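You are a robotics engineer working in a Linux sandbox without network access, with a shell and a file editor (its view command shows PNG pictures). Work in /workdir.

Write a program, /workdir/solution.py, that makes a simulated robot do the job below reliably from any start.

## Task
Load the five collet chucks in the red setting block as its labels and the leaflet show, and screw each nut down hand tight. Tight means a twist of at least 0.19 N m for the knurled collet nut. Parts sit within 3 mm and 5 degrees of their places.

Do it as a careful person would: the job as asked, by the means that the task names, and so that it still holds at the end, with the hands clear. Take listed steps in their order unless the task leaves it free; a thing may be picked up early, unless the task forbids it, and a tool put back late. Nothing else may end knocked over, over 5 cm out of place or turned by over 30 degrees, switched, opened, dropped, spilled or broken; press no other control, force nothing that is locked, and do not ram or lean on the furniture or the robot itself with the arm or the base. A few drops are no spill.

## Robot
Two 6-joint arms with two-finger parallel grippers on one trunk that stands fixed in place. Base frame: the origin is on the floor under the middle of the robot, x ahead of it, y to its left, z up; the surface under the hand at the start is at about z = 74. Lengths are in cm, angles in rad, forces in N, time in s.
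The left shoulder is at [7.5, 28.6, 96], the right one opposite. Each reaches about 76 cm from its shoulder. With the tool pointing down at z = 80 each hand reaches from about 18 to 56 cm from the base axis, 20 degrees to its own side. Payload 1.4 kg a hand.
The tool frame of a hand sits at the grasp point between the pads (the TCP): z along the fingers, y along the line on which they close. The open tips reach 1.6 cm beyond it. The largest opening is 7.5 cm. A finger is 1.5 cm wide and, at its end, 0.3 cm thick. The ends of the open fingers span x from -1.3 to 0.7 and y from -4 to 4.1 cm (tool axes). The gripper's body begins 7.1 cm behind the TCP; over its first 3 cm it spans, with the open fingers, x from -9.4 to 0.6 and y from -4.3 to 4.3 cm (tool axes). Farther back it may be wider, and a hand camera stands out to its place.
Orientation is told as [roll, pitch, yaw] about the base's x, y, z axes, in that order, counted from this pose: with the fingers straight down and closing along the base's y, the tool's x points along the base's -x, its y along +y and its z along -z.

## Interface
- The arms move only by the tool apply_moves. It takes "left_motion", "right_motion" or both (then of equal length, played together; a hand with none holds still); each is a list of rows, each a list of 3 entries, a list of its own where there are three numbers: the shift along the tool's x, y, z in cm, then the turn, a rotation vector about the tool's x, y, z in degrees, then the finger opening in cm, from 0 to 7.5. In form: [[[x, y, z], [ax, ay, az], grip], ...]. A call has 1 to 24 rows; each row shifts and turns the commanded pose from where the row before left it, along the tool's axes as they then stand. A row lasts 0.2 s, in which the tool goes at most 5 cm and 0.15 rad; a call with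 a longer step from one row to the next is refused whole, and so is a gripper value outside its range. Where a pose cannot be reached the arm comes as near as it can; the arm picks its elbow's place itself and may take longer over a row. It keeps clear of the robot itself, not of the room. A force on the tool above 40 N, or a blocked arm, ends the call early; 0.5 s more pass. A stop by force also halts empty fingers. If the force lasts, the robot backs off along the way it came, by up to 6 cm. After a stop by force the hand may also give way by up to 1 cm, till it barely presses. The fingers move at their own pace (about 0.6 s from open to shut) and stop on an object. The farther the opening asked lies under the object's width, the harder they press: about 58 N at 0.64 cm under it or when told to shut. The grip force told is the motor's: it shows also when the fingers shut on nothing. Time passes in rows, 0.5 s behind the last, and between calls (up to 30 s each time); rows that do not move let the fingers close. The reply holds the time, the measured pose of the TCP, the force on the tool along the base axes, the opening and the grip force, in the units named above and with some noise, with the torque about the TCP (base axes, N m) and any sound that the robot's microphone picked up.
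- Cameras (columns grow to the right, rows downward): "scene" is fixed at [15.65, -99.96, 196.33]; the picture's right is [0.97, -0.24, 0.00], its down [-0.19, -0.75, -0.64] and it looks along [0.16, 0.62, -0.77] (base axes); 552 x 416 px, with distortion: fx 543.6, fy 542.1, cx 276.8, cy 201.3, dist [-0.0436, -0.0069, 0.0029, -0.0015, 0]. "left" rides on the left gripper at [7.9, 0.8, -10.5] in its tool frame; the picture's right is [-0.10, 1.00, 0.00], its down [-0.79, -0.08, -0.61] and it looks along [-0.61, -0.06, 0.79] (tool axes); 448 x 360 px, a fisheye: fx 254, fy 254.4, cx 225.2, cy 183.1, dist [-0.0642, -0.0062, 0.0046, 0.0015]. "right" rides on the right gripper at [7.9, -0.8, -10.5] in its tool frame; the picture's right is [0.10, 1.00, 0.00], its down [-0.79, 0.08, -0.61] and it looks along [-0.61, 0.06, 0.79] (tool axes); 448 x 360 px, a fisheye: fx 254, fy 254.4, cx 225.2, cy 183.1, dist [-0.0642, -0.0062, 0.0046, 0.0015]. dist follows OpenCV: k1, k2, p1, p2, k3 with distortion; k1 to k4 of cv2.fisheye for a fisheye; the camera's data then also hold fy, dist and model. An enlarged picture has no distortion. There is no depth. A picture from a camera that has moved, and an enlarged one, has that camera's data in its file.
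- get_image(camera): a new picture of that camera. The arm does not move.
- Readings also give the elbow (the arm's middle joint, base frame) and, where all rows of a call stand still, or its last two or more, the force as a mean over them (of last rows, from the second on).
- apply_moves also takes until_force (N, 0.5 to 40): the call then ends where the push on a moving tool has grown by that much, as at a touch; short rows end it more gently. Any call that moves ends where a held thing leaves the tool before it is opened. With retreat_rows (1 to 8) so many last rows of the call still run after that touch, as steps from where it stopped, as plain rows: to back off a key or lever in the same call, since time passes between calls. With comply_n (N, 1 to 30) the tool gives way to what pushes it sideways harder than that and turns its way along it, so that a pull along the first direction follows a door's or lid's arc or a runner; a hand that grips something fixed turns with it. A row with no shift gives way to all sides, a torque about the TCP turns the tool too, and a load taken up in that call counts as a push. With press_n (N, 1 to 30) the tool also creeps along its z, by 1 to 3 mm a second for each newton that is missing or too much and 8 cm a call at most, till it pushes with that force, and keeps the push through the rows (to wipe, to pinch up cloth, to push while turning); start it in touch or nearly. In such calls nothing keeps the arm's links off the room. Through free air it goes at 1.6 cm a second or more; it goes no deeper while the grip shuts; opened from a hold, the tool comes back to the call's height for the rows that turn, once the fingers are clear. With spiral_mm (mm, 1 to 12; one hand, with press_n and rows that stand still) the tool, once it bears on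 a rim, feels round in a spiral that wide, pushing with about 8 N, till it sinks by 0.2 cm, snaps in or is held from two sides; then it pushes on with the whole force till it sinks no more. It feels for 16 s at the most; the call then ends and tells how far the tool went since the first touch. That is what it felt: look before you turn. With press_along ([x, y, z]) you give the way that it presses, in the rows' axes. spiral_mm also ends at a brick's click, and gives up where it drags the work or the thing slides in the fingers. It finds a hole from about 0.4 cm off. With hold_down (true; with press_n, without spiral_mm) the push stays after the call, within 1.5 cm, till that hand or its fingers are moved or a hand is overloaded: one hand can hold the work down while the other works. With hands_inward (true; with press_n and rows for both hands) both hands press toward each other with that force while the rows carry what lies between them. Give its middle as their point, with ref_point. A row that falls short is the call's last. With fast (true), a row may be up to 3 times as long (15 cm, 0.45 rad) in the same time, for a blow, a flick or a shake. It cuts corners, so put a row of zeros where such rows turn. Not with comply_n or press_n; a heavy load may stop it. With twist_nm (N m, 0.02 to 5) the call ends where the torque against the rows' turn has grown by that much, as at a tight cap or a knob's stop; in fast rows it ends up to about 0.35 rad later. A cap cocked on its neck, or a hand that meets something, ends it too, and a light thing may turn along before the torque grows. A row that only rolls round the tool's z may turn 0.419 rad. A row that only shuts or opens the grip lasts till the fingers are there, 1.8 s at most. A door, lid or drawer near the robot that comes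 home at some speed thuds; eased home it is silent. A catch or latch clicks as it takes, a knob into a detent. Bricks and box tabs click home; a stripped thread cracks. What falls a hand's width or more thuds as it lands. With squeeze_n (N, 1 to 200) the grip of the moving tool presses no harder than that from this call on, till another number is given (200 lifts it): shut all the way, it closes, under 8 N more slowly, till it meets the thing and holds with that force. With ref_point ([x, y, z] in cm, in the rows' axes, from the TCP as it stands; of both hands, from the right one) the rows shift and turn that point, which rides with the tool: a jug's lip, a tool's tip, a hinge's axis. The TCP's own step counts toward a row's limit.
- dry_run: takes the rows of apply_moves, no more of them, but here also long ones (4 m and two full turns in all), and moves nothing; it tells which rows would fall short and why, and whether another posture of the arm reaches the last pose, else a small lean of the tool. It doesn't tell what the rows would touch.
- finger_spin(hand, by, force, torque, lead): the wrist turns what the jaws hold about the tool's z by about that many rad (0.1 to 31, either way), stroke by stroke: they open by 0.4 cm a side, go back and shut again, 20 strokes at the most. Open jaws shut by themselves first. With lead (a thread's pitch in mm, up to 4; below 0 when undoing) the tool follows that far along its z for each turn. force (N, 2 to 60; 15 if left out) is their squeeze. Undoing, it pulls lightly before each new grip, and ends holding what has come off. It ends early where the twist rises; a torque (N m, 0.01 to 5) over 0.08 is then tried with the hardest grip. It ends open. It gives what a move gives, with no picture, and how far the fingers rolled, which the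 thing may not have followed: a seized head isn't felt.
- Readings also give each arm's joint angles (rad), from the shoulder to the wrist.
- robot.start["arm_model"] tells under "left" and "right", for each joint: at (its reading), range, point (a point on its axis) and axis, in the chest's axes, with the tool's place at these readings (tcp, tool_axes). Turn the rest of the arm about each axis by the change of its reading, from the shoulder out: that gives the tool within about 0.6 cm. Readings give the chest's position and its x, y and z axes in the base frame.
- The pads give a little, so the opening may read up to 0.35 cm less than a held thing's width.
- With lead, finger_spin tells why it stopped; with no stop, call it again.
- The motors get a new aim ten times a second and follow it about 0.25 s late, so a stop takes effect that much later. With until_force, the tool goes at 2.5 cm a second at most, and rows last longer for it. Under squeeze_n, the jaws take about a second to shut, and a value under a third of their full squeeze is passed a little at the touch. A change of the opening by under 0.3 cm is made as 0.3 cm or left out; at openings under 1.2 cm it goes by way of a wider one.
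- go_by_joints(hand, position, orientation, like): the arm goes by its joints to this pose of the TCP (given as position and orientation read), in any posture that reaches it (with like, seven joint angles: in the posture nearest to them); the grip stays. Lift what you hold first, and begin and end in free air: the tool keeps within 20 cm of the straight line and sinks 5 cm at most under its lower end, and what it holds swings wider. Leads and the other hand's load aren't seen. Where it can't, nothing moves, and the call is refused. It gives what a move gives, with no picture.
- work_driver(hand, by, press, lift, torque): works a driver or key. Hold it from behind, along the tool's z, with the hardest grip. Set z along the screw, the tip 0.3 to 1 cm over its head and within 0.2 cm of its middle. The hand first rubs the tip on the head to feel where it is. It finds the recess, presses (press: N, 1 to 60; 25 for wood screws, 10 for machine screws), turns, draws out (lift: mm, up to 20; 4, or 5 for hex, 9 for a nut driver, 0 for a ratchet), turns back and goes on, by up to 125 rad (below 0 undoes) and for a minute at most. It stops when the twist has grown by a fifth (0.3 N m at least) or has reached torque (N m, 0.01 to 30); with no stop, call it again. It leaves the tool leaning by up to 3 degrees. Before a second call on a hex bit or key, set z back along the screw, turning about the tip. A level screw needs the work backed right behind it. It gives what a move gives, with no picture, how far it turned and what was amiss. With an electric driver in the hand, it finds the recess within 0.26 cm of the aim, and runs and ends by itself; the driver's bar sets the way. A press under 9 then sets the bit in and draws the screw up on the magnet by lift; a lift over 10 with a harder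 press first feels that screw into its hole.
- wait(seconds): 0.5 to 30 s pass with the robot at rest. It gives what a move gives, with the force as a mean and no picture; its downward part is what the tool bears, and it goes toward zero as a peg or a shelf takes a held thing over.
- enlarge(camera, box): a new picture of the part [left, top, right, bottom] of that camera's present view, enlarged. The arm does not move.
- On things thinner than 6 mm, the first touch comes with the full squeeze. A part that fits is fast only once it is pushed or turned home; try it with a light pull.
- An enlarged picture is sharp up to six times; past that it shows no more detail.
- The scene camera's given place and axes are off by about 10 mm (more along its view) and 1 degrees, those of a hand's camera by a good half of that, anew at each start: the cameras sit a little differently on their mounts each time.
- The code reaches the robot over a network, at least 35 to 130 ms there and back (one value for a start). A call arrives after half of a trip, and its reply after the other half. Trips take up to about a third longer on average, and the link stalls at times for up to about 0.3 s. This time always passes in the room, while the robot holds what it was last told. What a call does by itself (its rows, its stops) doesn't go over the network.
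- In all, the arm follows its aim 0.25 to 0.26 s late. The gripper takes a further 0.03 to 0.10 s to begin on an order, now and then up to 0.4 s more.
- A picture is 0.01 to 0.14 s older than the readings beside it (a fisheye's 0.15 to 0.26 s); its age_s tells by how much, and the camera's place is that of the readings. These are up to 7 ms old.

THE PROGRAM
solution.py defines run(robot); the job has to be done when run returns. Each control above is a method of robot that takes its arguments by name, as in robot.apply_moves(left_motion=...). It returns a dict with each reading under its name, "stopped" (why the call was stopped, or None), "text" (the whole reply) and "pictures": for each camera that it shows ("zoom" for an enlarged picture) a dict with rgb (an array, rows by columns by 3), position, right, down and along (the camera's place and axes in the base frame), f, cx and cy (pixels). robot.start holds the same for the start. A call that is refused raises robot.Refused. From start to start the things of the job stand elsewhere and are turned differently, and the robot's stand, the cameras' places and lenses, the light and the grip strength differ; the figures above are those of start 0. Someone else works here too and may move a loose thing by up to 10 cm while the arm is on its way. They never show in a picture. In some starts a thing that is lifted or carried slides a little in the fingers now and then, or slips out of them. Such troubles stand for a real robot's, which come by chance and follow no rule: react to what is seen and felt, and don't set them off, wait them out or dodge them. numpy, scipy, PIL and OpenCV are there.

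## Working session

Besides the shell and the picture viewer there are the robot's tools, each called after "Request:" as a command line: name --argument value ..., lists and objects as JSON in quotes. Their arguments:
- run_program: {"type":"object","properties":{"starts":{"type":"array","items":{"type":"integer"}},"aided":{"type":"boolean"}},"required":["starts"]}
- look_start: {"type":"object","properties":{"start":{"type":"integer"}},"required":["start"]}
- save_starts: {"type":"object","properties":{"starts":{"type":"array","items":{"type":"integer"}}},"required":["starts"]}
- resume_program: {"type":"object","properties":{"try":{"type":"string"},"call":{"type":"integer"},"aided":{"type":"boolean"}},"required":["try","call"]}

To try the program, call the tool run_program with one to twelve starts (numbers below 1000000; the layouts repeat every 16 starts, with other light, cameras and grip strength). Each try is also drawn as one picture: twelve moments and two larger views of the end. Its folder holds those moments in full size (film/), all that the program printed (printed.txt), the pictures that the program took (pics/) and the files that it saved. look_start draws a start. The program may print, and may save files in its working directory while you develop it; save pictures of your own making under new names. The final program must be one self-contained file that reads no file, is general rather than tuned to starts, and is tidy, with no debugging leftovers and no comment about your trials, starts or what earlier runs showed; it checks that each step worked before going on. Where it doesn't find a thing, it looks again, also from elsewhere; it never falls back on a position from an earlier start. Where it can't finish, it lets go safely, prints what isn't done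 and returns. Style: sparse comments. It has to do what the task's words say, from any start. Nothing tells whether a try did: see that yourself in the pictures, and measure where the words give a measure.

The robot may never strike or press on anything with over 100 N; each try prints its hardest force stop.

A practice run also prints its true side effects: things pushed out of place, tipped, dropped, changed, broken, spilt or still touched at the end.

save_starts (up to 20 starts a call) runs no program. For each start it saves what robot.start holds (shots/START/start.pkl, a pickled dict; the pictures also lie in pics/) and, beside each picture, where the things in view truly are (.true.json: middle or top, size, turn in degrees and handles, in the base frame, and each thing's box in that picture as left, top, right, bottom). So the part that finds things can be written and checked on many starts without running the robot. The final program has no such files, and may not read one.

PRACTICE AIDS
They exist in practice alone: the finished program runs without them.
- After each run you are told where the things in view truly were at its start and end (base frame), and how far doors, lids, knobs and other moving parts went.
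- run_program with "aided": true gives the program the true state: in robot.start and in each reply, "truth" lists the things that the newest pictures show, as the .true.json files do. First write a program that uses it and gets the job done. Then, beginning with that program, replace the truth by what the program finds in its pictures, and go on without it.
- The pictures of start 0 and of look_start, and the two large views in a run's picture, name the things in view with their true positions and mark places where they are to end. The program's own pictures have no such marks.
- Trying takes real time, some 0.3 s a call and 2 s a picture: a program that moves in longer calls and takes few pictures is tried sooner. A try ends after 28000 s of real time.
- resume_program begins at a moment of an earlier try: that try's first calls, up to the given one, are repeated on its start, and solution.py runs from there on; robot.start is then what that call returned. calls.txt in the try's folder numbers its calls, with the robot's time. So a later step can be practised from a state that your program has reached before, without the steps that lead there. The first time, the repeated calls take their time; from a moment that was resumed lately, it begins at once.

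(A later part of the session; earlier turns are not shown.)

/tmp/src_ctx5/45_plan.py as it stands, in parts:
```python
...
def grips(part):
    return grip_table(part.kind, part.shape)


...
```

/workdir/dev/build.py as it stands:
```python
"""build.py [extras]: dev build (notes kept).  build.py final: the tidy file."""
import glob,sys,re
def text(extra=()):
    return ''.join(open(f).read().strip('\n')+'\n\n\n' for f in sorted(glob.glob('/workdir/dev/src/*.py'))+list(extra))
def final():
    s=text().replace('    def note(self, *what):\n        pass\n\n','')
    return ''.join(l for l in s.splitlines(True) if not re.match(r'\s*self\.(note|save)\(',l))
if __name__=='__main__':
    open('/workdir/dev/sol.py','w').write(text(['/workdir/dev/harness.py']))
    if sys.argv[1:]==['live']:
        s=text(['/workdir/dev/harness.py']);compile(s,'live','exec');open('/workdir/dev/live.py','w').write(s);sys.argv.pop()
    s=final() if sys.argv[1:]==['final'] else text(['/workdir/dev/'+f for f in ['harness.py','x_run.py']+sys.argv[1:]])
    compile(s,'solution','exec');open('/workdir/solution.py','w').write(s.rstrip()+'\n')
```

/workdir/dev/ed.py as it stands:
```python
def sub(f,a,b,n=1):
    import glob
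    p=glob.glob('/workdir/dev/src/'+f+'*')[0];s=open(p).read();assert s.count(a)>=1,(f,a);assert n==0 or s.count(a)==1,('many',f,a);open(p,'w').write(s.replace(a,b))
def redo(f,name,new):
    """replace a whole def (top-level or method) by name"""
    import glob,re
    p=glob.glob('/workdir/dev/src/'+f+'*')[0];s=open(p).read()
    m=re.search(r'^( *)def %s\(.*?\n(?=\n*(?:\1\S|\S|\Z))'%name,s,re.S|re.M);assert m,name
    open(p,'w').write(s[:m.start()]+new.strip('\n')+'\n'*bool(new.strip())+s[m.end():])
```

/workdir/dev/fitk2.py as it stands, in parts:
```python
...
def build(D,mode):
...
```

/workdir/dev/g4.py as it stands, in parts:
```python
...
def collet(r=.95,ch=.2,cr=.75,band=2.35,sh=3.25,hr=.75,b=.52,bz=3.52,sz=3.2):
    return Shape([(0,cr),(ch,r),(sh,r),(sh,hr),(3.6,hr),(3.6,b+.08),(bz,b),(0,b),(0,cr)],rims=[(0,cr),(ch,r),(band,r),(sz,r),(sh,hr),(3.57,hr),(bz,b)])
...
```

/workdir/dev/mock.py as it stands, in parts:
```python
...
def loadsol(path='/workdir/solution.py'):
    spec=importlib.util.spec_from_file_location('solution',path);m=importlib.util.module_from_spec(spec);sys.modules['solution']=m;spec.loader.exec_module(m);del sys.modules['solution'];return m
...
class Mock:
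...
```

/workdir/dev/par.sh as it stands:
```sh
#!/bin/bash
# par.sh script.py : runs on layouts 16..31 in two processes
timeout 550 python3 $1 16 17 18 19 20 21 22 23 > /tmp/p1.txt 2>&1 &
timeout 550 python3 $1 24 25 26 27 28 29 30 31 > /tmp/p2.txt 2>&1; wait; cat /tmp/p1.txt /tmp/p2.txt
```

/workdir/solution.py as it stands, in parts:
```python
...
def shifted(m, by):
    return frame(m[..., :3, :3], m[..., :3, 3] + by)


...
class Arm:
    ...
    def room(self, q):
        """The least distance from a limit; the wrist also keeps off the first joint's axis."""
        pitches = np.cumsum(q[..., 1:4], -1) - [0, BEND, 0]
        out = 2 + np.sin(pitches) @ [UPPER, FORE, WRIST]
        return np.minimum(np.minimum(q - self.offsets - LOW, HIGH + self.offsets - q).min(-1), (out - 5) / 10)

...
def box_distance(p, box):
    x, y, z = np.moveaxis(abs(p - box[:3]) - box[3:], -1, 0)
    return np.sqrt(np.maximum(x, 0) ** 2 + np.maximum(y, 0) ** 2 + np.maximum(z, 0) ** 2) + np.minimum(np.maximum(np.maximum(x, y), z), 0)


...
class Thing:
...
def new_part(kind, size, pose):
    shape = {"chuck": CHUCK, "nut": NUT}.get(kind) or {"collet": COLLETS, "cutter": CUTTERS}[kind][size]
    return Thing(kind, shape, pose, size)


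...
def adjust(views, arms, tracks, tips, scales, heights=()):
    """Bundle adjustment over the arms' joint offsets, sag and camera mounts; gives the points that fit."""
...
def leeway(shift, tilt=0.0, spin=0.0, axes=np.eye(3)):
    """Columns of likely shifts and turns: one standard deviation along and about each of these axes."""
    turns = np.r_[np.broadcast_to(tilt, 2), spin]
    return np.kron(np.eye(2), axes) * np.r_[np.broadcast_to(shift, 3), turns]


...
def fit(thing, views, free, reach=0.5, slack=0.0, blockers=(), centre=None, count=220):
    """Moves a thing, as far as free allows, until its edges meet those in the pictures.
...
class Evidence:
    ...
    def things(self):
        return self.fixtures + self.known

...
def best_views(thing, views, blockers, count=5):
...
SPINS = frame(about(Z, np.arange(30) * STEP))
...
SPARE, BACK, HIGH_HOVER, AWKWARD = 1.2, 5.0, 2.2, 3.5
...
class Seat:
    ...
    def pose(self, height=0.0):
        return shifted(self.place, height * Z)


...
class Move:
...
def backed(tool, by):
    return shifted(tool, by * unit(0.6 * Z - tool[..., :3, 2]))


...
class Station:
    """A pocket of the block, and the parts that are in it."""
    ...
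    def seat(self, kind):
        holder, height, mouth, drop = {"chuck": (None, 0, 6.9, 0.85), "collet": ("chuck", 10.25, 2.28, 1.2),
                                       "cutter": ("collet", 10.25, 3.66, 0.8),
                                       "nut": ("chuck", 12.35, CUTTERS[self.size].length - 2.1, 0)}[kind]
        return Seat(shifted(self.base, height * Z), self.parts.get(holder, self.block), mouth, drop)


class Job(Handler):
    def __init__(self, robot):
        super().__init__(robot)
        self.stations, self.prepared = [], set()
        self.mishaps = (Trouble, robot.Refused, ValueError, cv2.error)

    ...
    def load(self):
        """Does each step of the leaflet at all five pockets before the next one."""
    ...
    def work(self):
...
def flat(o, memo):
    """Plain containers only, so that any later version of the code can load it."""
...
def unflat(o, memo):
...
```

```bash
cd /workdir/dev; cat src/30_calib.py; python3 build.py final; awk 'length>140{print FNR": "$0}' ../solution.py
```

```text
# ---------------------------------------------------------------- calibration

FACINGS = (np.array([[0.0, -1, 0], [-1, 0, 0], [0, 0, -1]]).T,
           np.array([[0.0, -1, 0], [-0.42, 0, -0.907], [0.907, 0, -0.42]]).T)
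FINGERTIP = np.array([0.62, 0.14, 1.55])
ARM_SPREAD = np.r_[np.radians([0.5, 0.6, 0.6, 2.3, 1.6, 2.5]), [0.55] * 3, np.radians([0.6] * 3),
                   np.radians([0.02, 0.02, 0.08, 0.35]), [1.0, 0.3, 0.3], np.radians([0.35, 0.5, 0.01])]
VIEW_SPREAD = np.r_[[0.025] * 3, [0.001] * 3]


def brightest(views):
    """A picture in which only what rides with the camera stays dark."""
    return np.sort([v.rgb.max(-1) for v in views], axis=0)[-2:].mean(0).astype(np.float32)


def fingertips(views):
    """Pixels of the two open fingers' ends."""
    bright, view, tips = brightest(views), views[0], []
    for side in (-1, 1):
        likely = view.project(carry(view.tool, [(FINGERTIP + 3.75 * Y) * [1, side, 1]])[0])
        grid = likely + np.stack(np.meshgrid(np.arange(-45, 45, 0.25), np.arange(-30, 50, 0.25)), -1)
        patch = sample(bright, grid)
        labels = ndimage.label(patch < (np.percentile(patch[-20:], 5) + np.median(patch[:40])) / 2)[0]
        finger = labels == np.bincount(labels[-1])[1:].argmax() + 1
        top = np.nonzero(finger)[0].min()
        tips.append([grid[:top + 6][finger[:top + 6]][:, 0].mean(), grid[top, 0, 1]] if top else likely)
    return np.array(tips)


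def features(view, mask):
    """Upright SIFT features of the picture as seen square on to the bench, and to the leaflet."""
    sift = cv2.SIFT_create(nfeatures=700, contrastThreshold=0.012, enable_precise_upscale=True)
    grey = cv2.cvtColor(view.rgb, cv2.COLOR_RGB2GRAY)
    own = np.array([[view.f, 0, view.centre[0]], [0, view.f, view.centre[1]], [0, 0, 1]])
    out = []
    for facing, f in zip(FACINGS, (190, 215)):
        lens = np.array([[f, 0, 300], [0, f, 300], [0, 0, 1.0]])
        back = own @ view.pose[:3, :3].T @ facing @ np.linalg.inv(lens)
        u, v = np.meshgrid(np.arange(600.0), np.arange(600.0))
        ahead = back[2, 0] * u + back[2, 1] * v + back[2, 2] > 0.2
        flags = cv2.INTER_LINEAR | cv2.WARP_INVERSE_MAP
        seen = ((cv2.warpPerspective(mask, back, (600, 600), flags=flags) > 250) & ahead).astype(np.uint8)
        left, top, wide, high = cv2.boundingRect(seen)
        rays, codes = np.zeros((0, 3)), np.zeros((0, 128), np.float32)
        if min(wide, high) > 30:
            part = np.s_[top:top + high, left:left + wide]
            flat = cv2.warpPerspective(grey, back, (600, 600), flags=flags, borderMode=cv2.BORDER_REPLICATE)[part]
            flat = cv2.GaussianBlur(flat, (0, 0), 0.5)
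            points = {k.pt: cv2.KeyPoint(*k.pt, k.size, 0, k.response, k.octave)
                      for k in sift.detect(flat, seen[part]) if k.size < 9}
            if points:
                points, codes = sift.compute(flat, list(points.values()))
                rays = unit(np.array([(k.pt[0] + left, k.pt[1] + top, 1) for k in points]) @ (np.linalg.inv(own) @ back).T)
                codes = np.sqrt(codes / (codes.sum(1, keepdims=True) + 1e-9))
        out.append((rays, codes))
    return out


def pair_up(a, b, view_a, view_b, slack):
    """Indices of features that look alike and whose rays nearly meet ahead of both cameras."""
    if min(len(a[0]), len(b[0])) < 5:
        return []
    ra, rb = a[0] @ view_a.pose[:3, :3].T, b[0] @ view_b.pose[:3, :3].T
    base = unit(view_b.eye - view_a.eye)
    likeness = a[1] @ b[1].T
    likeness[abs(unit(np.cross(ra, base)) @ rb.T) > slack] = 0
    likeness[(ra @ base)[:, None] < (rb @ base)[None] - slack] = 0
    rows, best = np.arange(len(ra)), likeness.argmax(1)
    first, mutual = likeness[rows, best], likeness.argmax(0)[best] == rows
    likeness[rows, best] = 0
    good = mutual & (first > 0.89) & (1 - first < 0.6 * (1 - np.maximum(likeness.max(1), 0.8)))
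    return list(zip(rows[good], best[good]))


def find_tracks(views, found, slack):
    """Rows of (track, view) and the rays that go with them."""
    parent = {}

    def root(node):
        while parent.setdefault(node, node) != node:
            node = parent[node]
        return node

    for (i, j), k in itertools.product(itertools.combinations(range(len(views)), 2), range(len(FACINGS))):
        pairs = pair_up(found[i][k], found[j][k], views[i], views[j], slack)
        for a, b in pairs if len(pairs) > 3 else ():
            parent[root((i, k, a))] = root((j, k, b))
    groups = {}
    for node in list(parent):
        groups.setdefault(root(node), []).append(node)
    groups = [g for g in groups.values() if len({n[0] for n in g}) == len(g)]
    index = np.array([(t, n[0]) for t, g in enumerate(groups) for n in g]).reshape(-1, 2)
    return index[:, 0], index[:, 1], np.array([found[i][k][0][a] for g in groups for i, k, a in g])


def across(rays):
    first = unit(np.cross(rays, Y))
    return np.stack([first, np.cross(rays, first)], -2)


def camera_rates(view):
    """How the camera moves, in its own axes, with each unknown of its arm."""
    arm = view.arm
    points, axes, _ = arm.chain(arm.true_joints(view.joints, view.play))
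    rot = view.pose[:3, :3]
    joints = np.vstack([(np.cross(axes, view.eye - points) @ rot).T, (axes @ rot).T])
    root = np.kron(np.eye(2), rot.T)
    root[:3, 3:] = -rot.T @ skew(view.eye - arm.root[:3, 3])
    return np.hstack([joints, np.eye(6), (joints * arm.torques(view.joints))[:, 1:5], root])


def adjust(views, arms, tracks, tips, scales, heights=()):
    """Bundle adjustment over the arms' joint offsets, sag and camera mounts; gives the points that fit."""
    point, shot, rays = tracks
    n, m, size = len(views), point.max() + 1, len(ARM_SPREAD)
    planes, loose = across(rays), np.zeros((n, 6))
    spread = np.r_[np.tile(ARM_SPREAD, 2), np.tile(VIEW_SPREAD, n)]
    for view in views:
        view.pose = view.arm.camera(view.joints, view.play)
    poses = np.array([v.pose for v in views])[shot]
    world = (poses[:, :3, :3] @ rays[..., None])[..., 0]
    flat = np.eye(3) - world[:, :, None] * world[:, None, :]
    lhs, rhs = np.zeros((m, 3, 3)) + 1e-4 * np.eye(3), np.zeros((m, 3, 1)) + 1e-4 * np.array([[55], [0], [76]])
    np.add.at(lhs, point, flat)
    np.add.at(rhs, point, flat @ poses[:, :3, 3:])
    cloud = np.linalg.solve(lhs, rhs)[..., 0]
    for scale in scales:
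        poses = np.array([v.pose for v in views])[shot]
        back = np.swapaxes(poses[:, :3, :3], 1, 2)
        seen = (back @ (cloud[point] - poses[:, :3, 3])[..., None])[..., 0]
        far, way = norm(seen), unit(seen)
        error = (planes @ way[..., None])[..., 0]
        good = (norm(error) < 5 * scale) & (far > 10) & (far < 130) & ((way * rays).sum(1) > 0.5)
        weight = good / np.sqrt(1 + (norm(error) / scale) ** 2) / scale
        rate = planes @ (np.eye(3) - way[:, :, None] * way[:, None, :]) * (weight / far)[:, None, None]
        by_point = rate @ back
        values = np.concatenate([-rate, rate @ skew(seen), by_point], 2)
        columns = np.hstack([6 * shot[:, None] + np.arange(6), 6 * n + 3 * point[:, None] + np.arange(3)])
        jac = sparse.csr_matrix((values.ravel(), np.repeat(columns, 2, 0).ravel(), np.arange(0, values.size + 1, 9)),
                                shape=(2 * len(point), 6 * n + 3 * m))
        hess, grad = (jac.T @ jac).tocsr(), jac.T @ (error * weight[:, None]).ravel()
        blocks = np.zeros((m, 3, 3)) + 1e-2 * np.eye(3)
        np.add.at(blocks, point, np.swapaxes(by_point, 1, 2) @ by_point)
        for i, z in heights:
            firm = 1 / (0.04 ** 2 + (cloud[i, 2] - z) ** 2 / 4)
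            blocks[i, 2, 2] += firm
            grad[6 * n + 3 * i + 2] += firm * (cloud[i, 2] - z)
        soft = sparse.bsr_matrix((np.linalg.inv(blocks), np.arange(m), np.arange(m + 1))).tocsr()
        mixed = hess[:6 * n, 6 * n:]
        chain = np.hstack([np.zeros((6 * n, 2 * size)), np.eye(6 * n)])
        for i, view in enumerate(views):
            chain[6 * i:6 * i + 6, size * arms.index(view.arm):][:, :size] = camera_rates(view)
        lhs = chain.T @ (hess[:6 * n, :6 * n] - mixed @ soft @ mixed.T).toarray() @ chain + np.diag(spread ** -2)
        state = []
        for arm in arms:
            state += [arm.offsets, gap(arm.given_mount, arm.mount), (arm.sag - SAG)[1:5], gap(arm.given_root @ LEAN, arm.root)]
        rhs = chain.T @ (grad[:6 * n] - mixed @ (soft @ grad[6 * n:])) + np.concatenate(state + [loose.ravel()]) / spread ** 2
        for k, arm in enumerate(arms):
            part = slice(size * k + 6, size * k + 12)
            for side, ray in zip((-1, 1), tips[arm]):
                tip = carry(inverse(arm.mount), [(FINGERTIP + 3.75 * Y) * [1, side, 1]])[0]
                rows = across(ray) @ np.hstack([-np.eye(3), skew(tip)]) / 0.03
                lhs[part, part] += rows.T @ rows
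                rhs[part] += rows.T @ (across(ray) @ tip / 0.03)
        step = -np.linalg.solve(lhs, rhs)
        cloud -= (soft @ (grad[6 * n:] + mixed.T @ (chain @ step))).reshape(-1, 3)
        loose += step[2 * size:].reshape(-1, 6)
        for arm, part in zip(arms, step[:2 * size].reshape(2, -1)):
            arm.offsets, arm.mount = arm.offsets + part[:6], arm.mount @ nudge(part[6:12])
            arm.sag[1:5] += part[12:16]
            arm.root = arm.root @ nudge(part[16:])
        for view, extra in zip(views, loose):
            view.pose = view.arm.camera(view.joints, view.play) @ nudge(extra)
    fits = np.bincount(point, good & (norm(error) < 2 * scales[-1]), m) >= 3
    return cloud[fits]


def calibrate(views, arms):
    """Learns the errors of both arms from overlapping pictures; gives the tracks, the fingertips and a cloud of points."""
    masks, tips = {}, {}
    for arm in arms:
        own = [v for v in views if v.arm is arm]
        bright = brightest(own)
        level = (2 * np.percentile(bright[-100:], 12) + np.median(bright[:200])) / 3
        masks[arm] = cv2.erode(np.uint8(bright > level) * 255, np.ones((11, 11), np.uint8), borderValue=0)
        tips[arm] = own[0].own_rays(fingertips(own))
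    found = [features(v, masks[v.arm]) for v in views]
    adjust(views, arms, find_tracks(views, found, 0.16), tips, np.repeat([0.05, 0.025, 0.012, 0.006, 0.003], 3))
    tracks = find_tracks(views, found, 0.012)
    return tracks, tips, adjust(views, arms, tracks, tips, np.repeat([0.004, 0.002, 0.0012], 3))


485:     return Shape([(0, 0.8), (0.2, 0.975), (3.35, 0.975), (3.35, 0.77), (3.66, 0.77), (3.66, bore + 0.08), (3.57, bore), (0, bore), (0, 0.8)],
594:             near = near[box_distance((flat[near] - thing.pose[:3, 3]) @ thing.pose[:3, :3], thing.shape.hull) < radii[near] + np.maximum(room[near], 0)]
1280:     ends = [(collet.size, [(2.65, 0.975), (3.05, 0.975), (3.66, 0.72)])] + [(12, [(0.65, 0.975), (1.0, 0.975), (0, 0.72)])] * (not collet.upright)
1383:         adjust(views, arms, [np.concatenate([a, b]) for a, b in zip(tracks, zip(*rows))], tips, np.repeat([0.004, 0.002, 0.0012], 3), heights)
1554:     stages = [(tool, SPARE), (backed(tool, BACK), SPARE), (shifted(tool, lift * Z), 0), (backed(tool, 2), SPARE), (shifted(tool, lift / 2 * Z), 0)]
1685:                 move = Move(worst[grip, spin] + 2 * abs(angle) / stroke, arm, part, None, SPINS[spin] @ grips[grip], widths[grip], heights[grip])
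2313:             if fit(old, best_views(old, views, self.things, 8), leeway((0.3, 0.3, 0), 0, 0.01), 0.6, blockers=self.things) < 0.6 * old.rating:
2551:         print("Not done: " + (", ".join(undone) or "the whole job") if undone or not self.stations else "All five chucks are loaded and tight.")
```

```bash
cd /workdir/dev; cat > q10.py <<'E'
from ed import *
sub('24','''(3.66, 0.77), (3.66, bore + 0.08), (3.57, bore), (0, bore), (0, 0.8)],
''','''(3.66, 0.77),
                  (3.66, bore + 0.08), (3.57, bore), (0, bore), (0, 0.8)],
''')
sub('26','''            near = near[box_distance((flat[near] - thing.pose[:3, 3]) @ thing.pose[:3, :3], thing.shape.hull) < radii[near] + np.maximum(room[near], 0)]
''','''            local = (flat[near] - thing.pose[:3, 3]) @ thing.pose[:3, :3]
            near = near[box_distance(local, thing.shape.hull) < radii[near] + np.maximum(room[near], 0)]
''')
sub('40','''    ends = [(collet.size, [(2.65, 0.975), (3.05, 0.975), (3.66, 0.72)])] + [(12, [(0.65, 0.975), (1.0, 0.975), (0, 0.72)])] * (not collet.upright)
    for size, bands in ends:
''','''    head, foot = (collet.size, [(2.65, 0.975), (3.05, 0.975), (3.66, 0.72)]), (12, [(0.65, 0.975), (1.0, 0.975), (0, 0.72)])
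    for size, bands in [head] if collet.upright else [head, foot]:
''')
sub('40','''        adjust(views, arms, [np.concatenate([a, b]) for a, b in zip(tracks, zip(*rows))], tips, np.repeat([0.004, 0.002, 0.0012], 3), heights)
''','''        tracks = [np.concatenate([a, b]) for a, b in zip(tracks, zip(*rows))]
        adjust(views, arms, tracks, tips, np.repeat([0.004, 0.002, 0.0012], 3), heights)
''')
sub('45','''(shifted(tool, lift * Z), 0), (backed(tool, 2), SPARE), (shifted(tool, lift / 2 * Z), 0)]
''','''(shifted(tool, lift * Z), 0),
              (backed(tool, 2), SPARE), (shifted(tool, lift / 2 * Z), 0)]
''')
sub('45','''                move = Move(worst[grip, spin] + 2 * abs(angle) / stroke, arm, part, None, SPINS[spin] @ grips[grip], widths[grip], heights[grip])
                options.append((move, sign * stroke))
''','''                cost = worst[grip, spin] + 2 * abs(angle) / stroke
                options.append((Move(cost, arm, part, None, SPINS[spin] @ grips[grip], widths[grip], heights[grip]), sign * stroke))
''')
sub('80','''            if fit(old, best_views(old, views, self.things, 8), leeway((0.3, 0.3, 0), 0, 0.01), 0.6, blockers=self.things) < 0.6 * old.rating:
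''','''            met = fit(old, best_views(old, views, self.things, 8), leeway((0.3, 0.3, 0), 0, 0.01), 0.6, blockers=self.things)
            if met < 0.6 * old.rating:
''')
sub('80','''        print("Not done: " + (", ".join(undone) or "the whole job") if undone or not self.stations else "All five chucks are loaded and tight.")
''','''        if undone or not self.stations:
            print("Not done:", ", ".join(undone) or "the whole job")
        else:
            print("All five chucks are loaded and tight.")
''')
sub('80','robot.Refused, ValueError, cv2.error)','robot.Refused, ValueError, LookupError, cv2.error)')
E
python3 q10.py; python3 build.py; ./par.sh mock.py | grep -v "All five"; python3 build.py final; python3 unused.py; awk 'length>140{print FNR": "$0}' ../solution.py; grep -n -i "note\|save\|debug\|pickle\|start [0-9]" ../solution.py
```

```text
16 sim 1855 calls 1019 pics 216 cpu 23 moves 21 trouble 0 set()
17 sim 1946 calls 1077 pics 224 cpu 25 moves 24 trouble 0 set()
18 sim 1944 calls 1095 pics 218 cpu 24 moves 22 trouble 0 set()
19 sim 1937 calls 1069 pics 221 cpu 24 moves 23 trouble 0 set()
20 sim 1988 calls 1123 pics 224 cpu 24 moves 23 trouble 0 set()
21 sim 1996 calls 1129 pics 225 cpu 24 moves 24 trouble 0 set()
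22 sim 1963 calls 1104 pics 222 cpu 23 moves 23 trouble 0 set()
23 sim 1960 calls 1103 pics 222 cpu 24 moves 23 trouble 0 set()
Stopped: a nut is not to be found
Not done: nut for 9 mm
24 sim 1800 calls 1033 pics 207 cpu 23 moves 22 trouble 3 {' a nut is not to be found'}
25 sim 2004 calls 1137 pics 230 cpu 28 moves 25 trouble 0 set()
26 sim 1948 calls 1046 pics 224 cpu 29 moves 24 trouble 0 set()
27 sim 1921 calls 1038 pics 233 cpu 28 moves 25 trouble 0 set()
28 sim 2013 calls 1140 pics 217 cpu 22 moves 22 trouble 0 set()
29 sim 1813 calls 988 pics 217 cpu 23 moves 21 trouble 0 set()
30 sim 1855 calls 1040 pics 210 cpu 23 moves 20 trouble 0 set()
31 sim 1941 calls 1080 pics 214 cpu 23 moves 21 trouble 0 set()
const _
2563 lines; longest 140 over140 0
['# Straight edges of the bench and the fixtures look like thin parts.', '# Heights at which a part may sit on its holder, each with its likely tilt and a handicap.', '# The bench swings a drooping chuck back to how it was taken.']
['print("While clearing the hands:", trouble)', 'print("Stopped:", trouble)', 'print("Not done:", ", ".join(undone) or "the whole job")', 'print("All five chucks are loaded and tight.")']
```

```bash
cd /workdir/dev; cp -r src ../keep/src_ctx14a; cp ../solution.py ../keep/final_ctx14a.py; cat > q14.py <<'E'
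import mock,pickle,numpy as np,sol
m=mock.loadsol();r=mock.Mock(m);m.fit=lambda *a,**k:.8;m.align=lambda *a:.8;m.ring_agrees=lambda *a:True
class J(m.Job):
    def locate(self,part,seat):
        h=super().locate(part,seat)
        if part.kind=='nut' and r.twisted>25:r.twisted=0;h=-m.NUT_TRAVEL;part.pose=seat.pose(h)
        if part.kind=='chuck' and part not in r.tight:r.tight.add(part);h=.85
        return h
    def sweep(self): pass
j=r.job=J(r);W=sol.unflat(pickle.load(open('/workdir/keep/world17.pkl','rb')),{})
j.things=[m.Thing(t.kind,{**m.FIXTURES,'leaflet':m.LEAFLET}[t.kind],t.pose,0,t.rating) if t.kind in m.PAINT else m.new_part(t.kind,t.size,t.pose) for t in W]
j.bench=np.load('/workdir/keep/bench17.npy');j.stations=[m.Station(j.things[0],p,z) for p,z in zip(m.POCKETS,m.SIZES)]
j.work();print(r.t)
E
timeout 300 python3 q14.py
sed -n 2275,2345p ../solution.py
```

```text
All five chucks are loaded and tight.
1945.7999999999943
        for arm in self.arms:
            balance(views, arm)
        self.things = find_fixtures(Evidence(views), cloud)
        level(views, self.arms, tracks, tips, [thing for thing in self.things if thing.kind in FIXTURES])
        evidence, block = Evidence(views), self.things[0]
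        self.bench = bench_outline(evidence)
        self.stations = [Station(block, pocket, size) for pocket, size in zip(POCKETS, read_labels(evidence, block))]

    def find_all(self, views):
        """Finds the missing parts in pictures of the whole bench, and looks closer where these leave doubt."""
        evidence = Evidence(views, self.resting(), self.bench)
        sure, doubtful = find_parts(evidence, self.missing())
        self.things += sure
        spots = [thing.middle for thing in doubtful[:2]] + leftovers(evidence, self.searched) if self.missing() else []
        seen = []
        for spot in spots:
            if self.missing() and len(seen) < 8 and all(norm(spot - other) > 7 for other in seen):
                seen.append(spot)
                self.inspect(spot)
        self.searched += seen

    def inspect(self, spot):
        """Looks for missing parts round a spot, from three sides."""
        views, arms = [], sorted(self.arms, key=lambda arm: -arm.side * spot[1])
        for arm in [arms[0], arms[0], arms[int(abs(spot[1]) < 20)], arms[0]]:
            arm.grip = 7.5
            if len(views) < 3 and self.watch(arm, ring(spot, 3, [1.5]), [view.eye for view in views], [CLUTTER], steep=1.1, far=25):
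                views.append(self.look(arm))
        sure = find_parts(Evidence(views, self.resting(), self.bench, spot[:2], 18), self.missing())[0]
        self.things += sure

    def sweep(self):
        """Looks over the whole bench again."""
        views = []
        for arm in self.arms:
            arm.grip = 7.5
            self.park(self.other(arm))
            for q in own_side(arm, SURVEY):
                if clearance(*arm_balls(arm, q, hand_balls(7.5)), self.in_the_way(arm), 3.0) > 2.0 and self.travel(arm, q):
                    views.append(self.look(arm))
        for old in [thing for thing in self.things[1:] if thing.kind in FIXTURES]:
            others = [thing for thing in self.things if thing.kind in PAINT and thing is not old]
            met = fit(old, best_views(old, views, self.things, 8), leeway((0.3, 0.3, 0), 0, 0.01), 0.6, blockers=self.things)
            if met < 0.6 * old.rating:
                old.pose = (find_fixture(old.kind, Evidence(views), others) or old).pose
        self.find_all(views)

    def search(self, kind):
        """Looks where parts were last seen, and then everywhere."""
        while self.hints and self.missing():
            self.inspect(self.hints.pop())
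        self.hints = []
        if any(other == kind for other, _ in self.missing()):
            self.sweep()
        if not self.loose(kind):
            raise NotFound(f"a {kind} is not to be found")

    def deliver(self, arm, seat, station=None):
        part = arm.load
        self.put(arm, seat, station.parts["cutter"] if station and part.kind == "nut" else None)
        if station:
            station.parts[part.kind] = part
        elif self.recheck(part, self.look_at(arm, part.corners, 2.0), 0.4, 1.0) < 0.5:
            self.lose(part)

    def transfer(self, move, station=None):
        self.pick(move)
        try:
            self.deliver(move.arm, move.seat, station)
        except Jam:
            if station:
```

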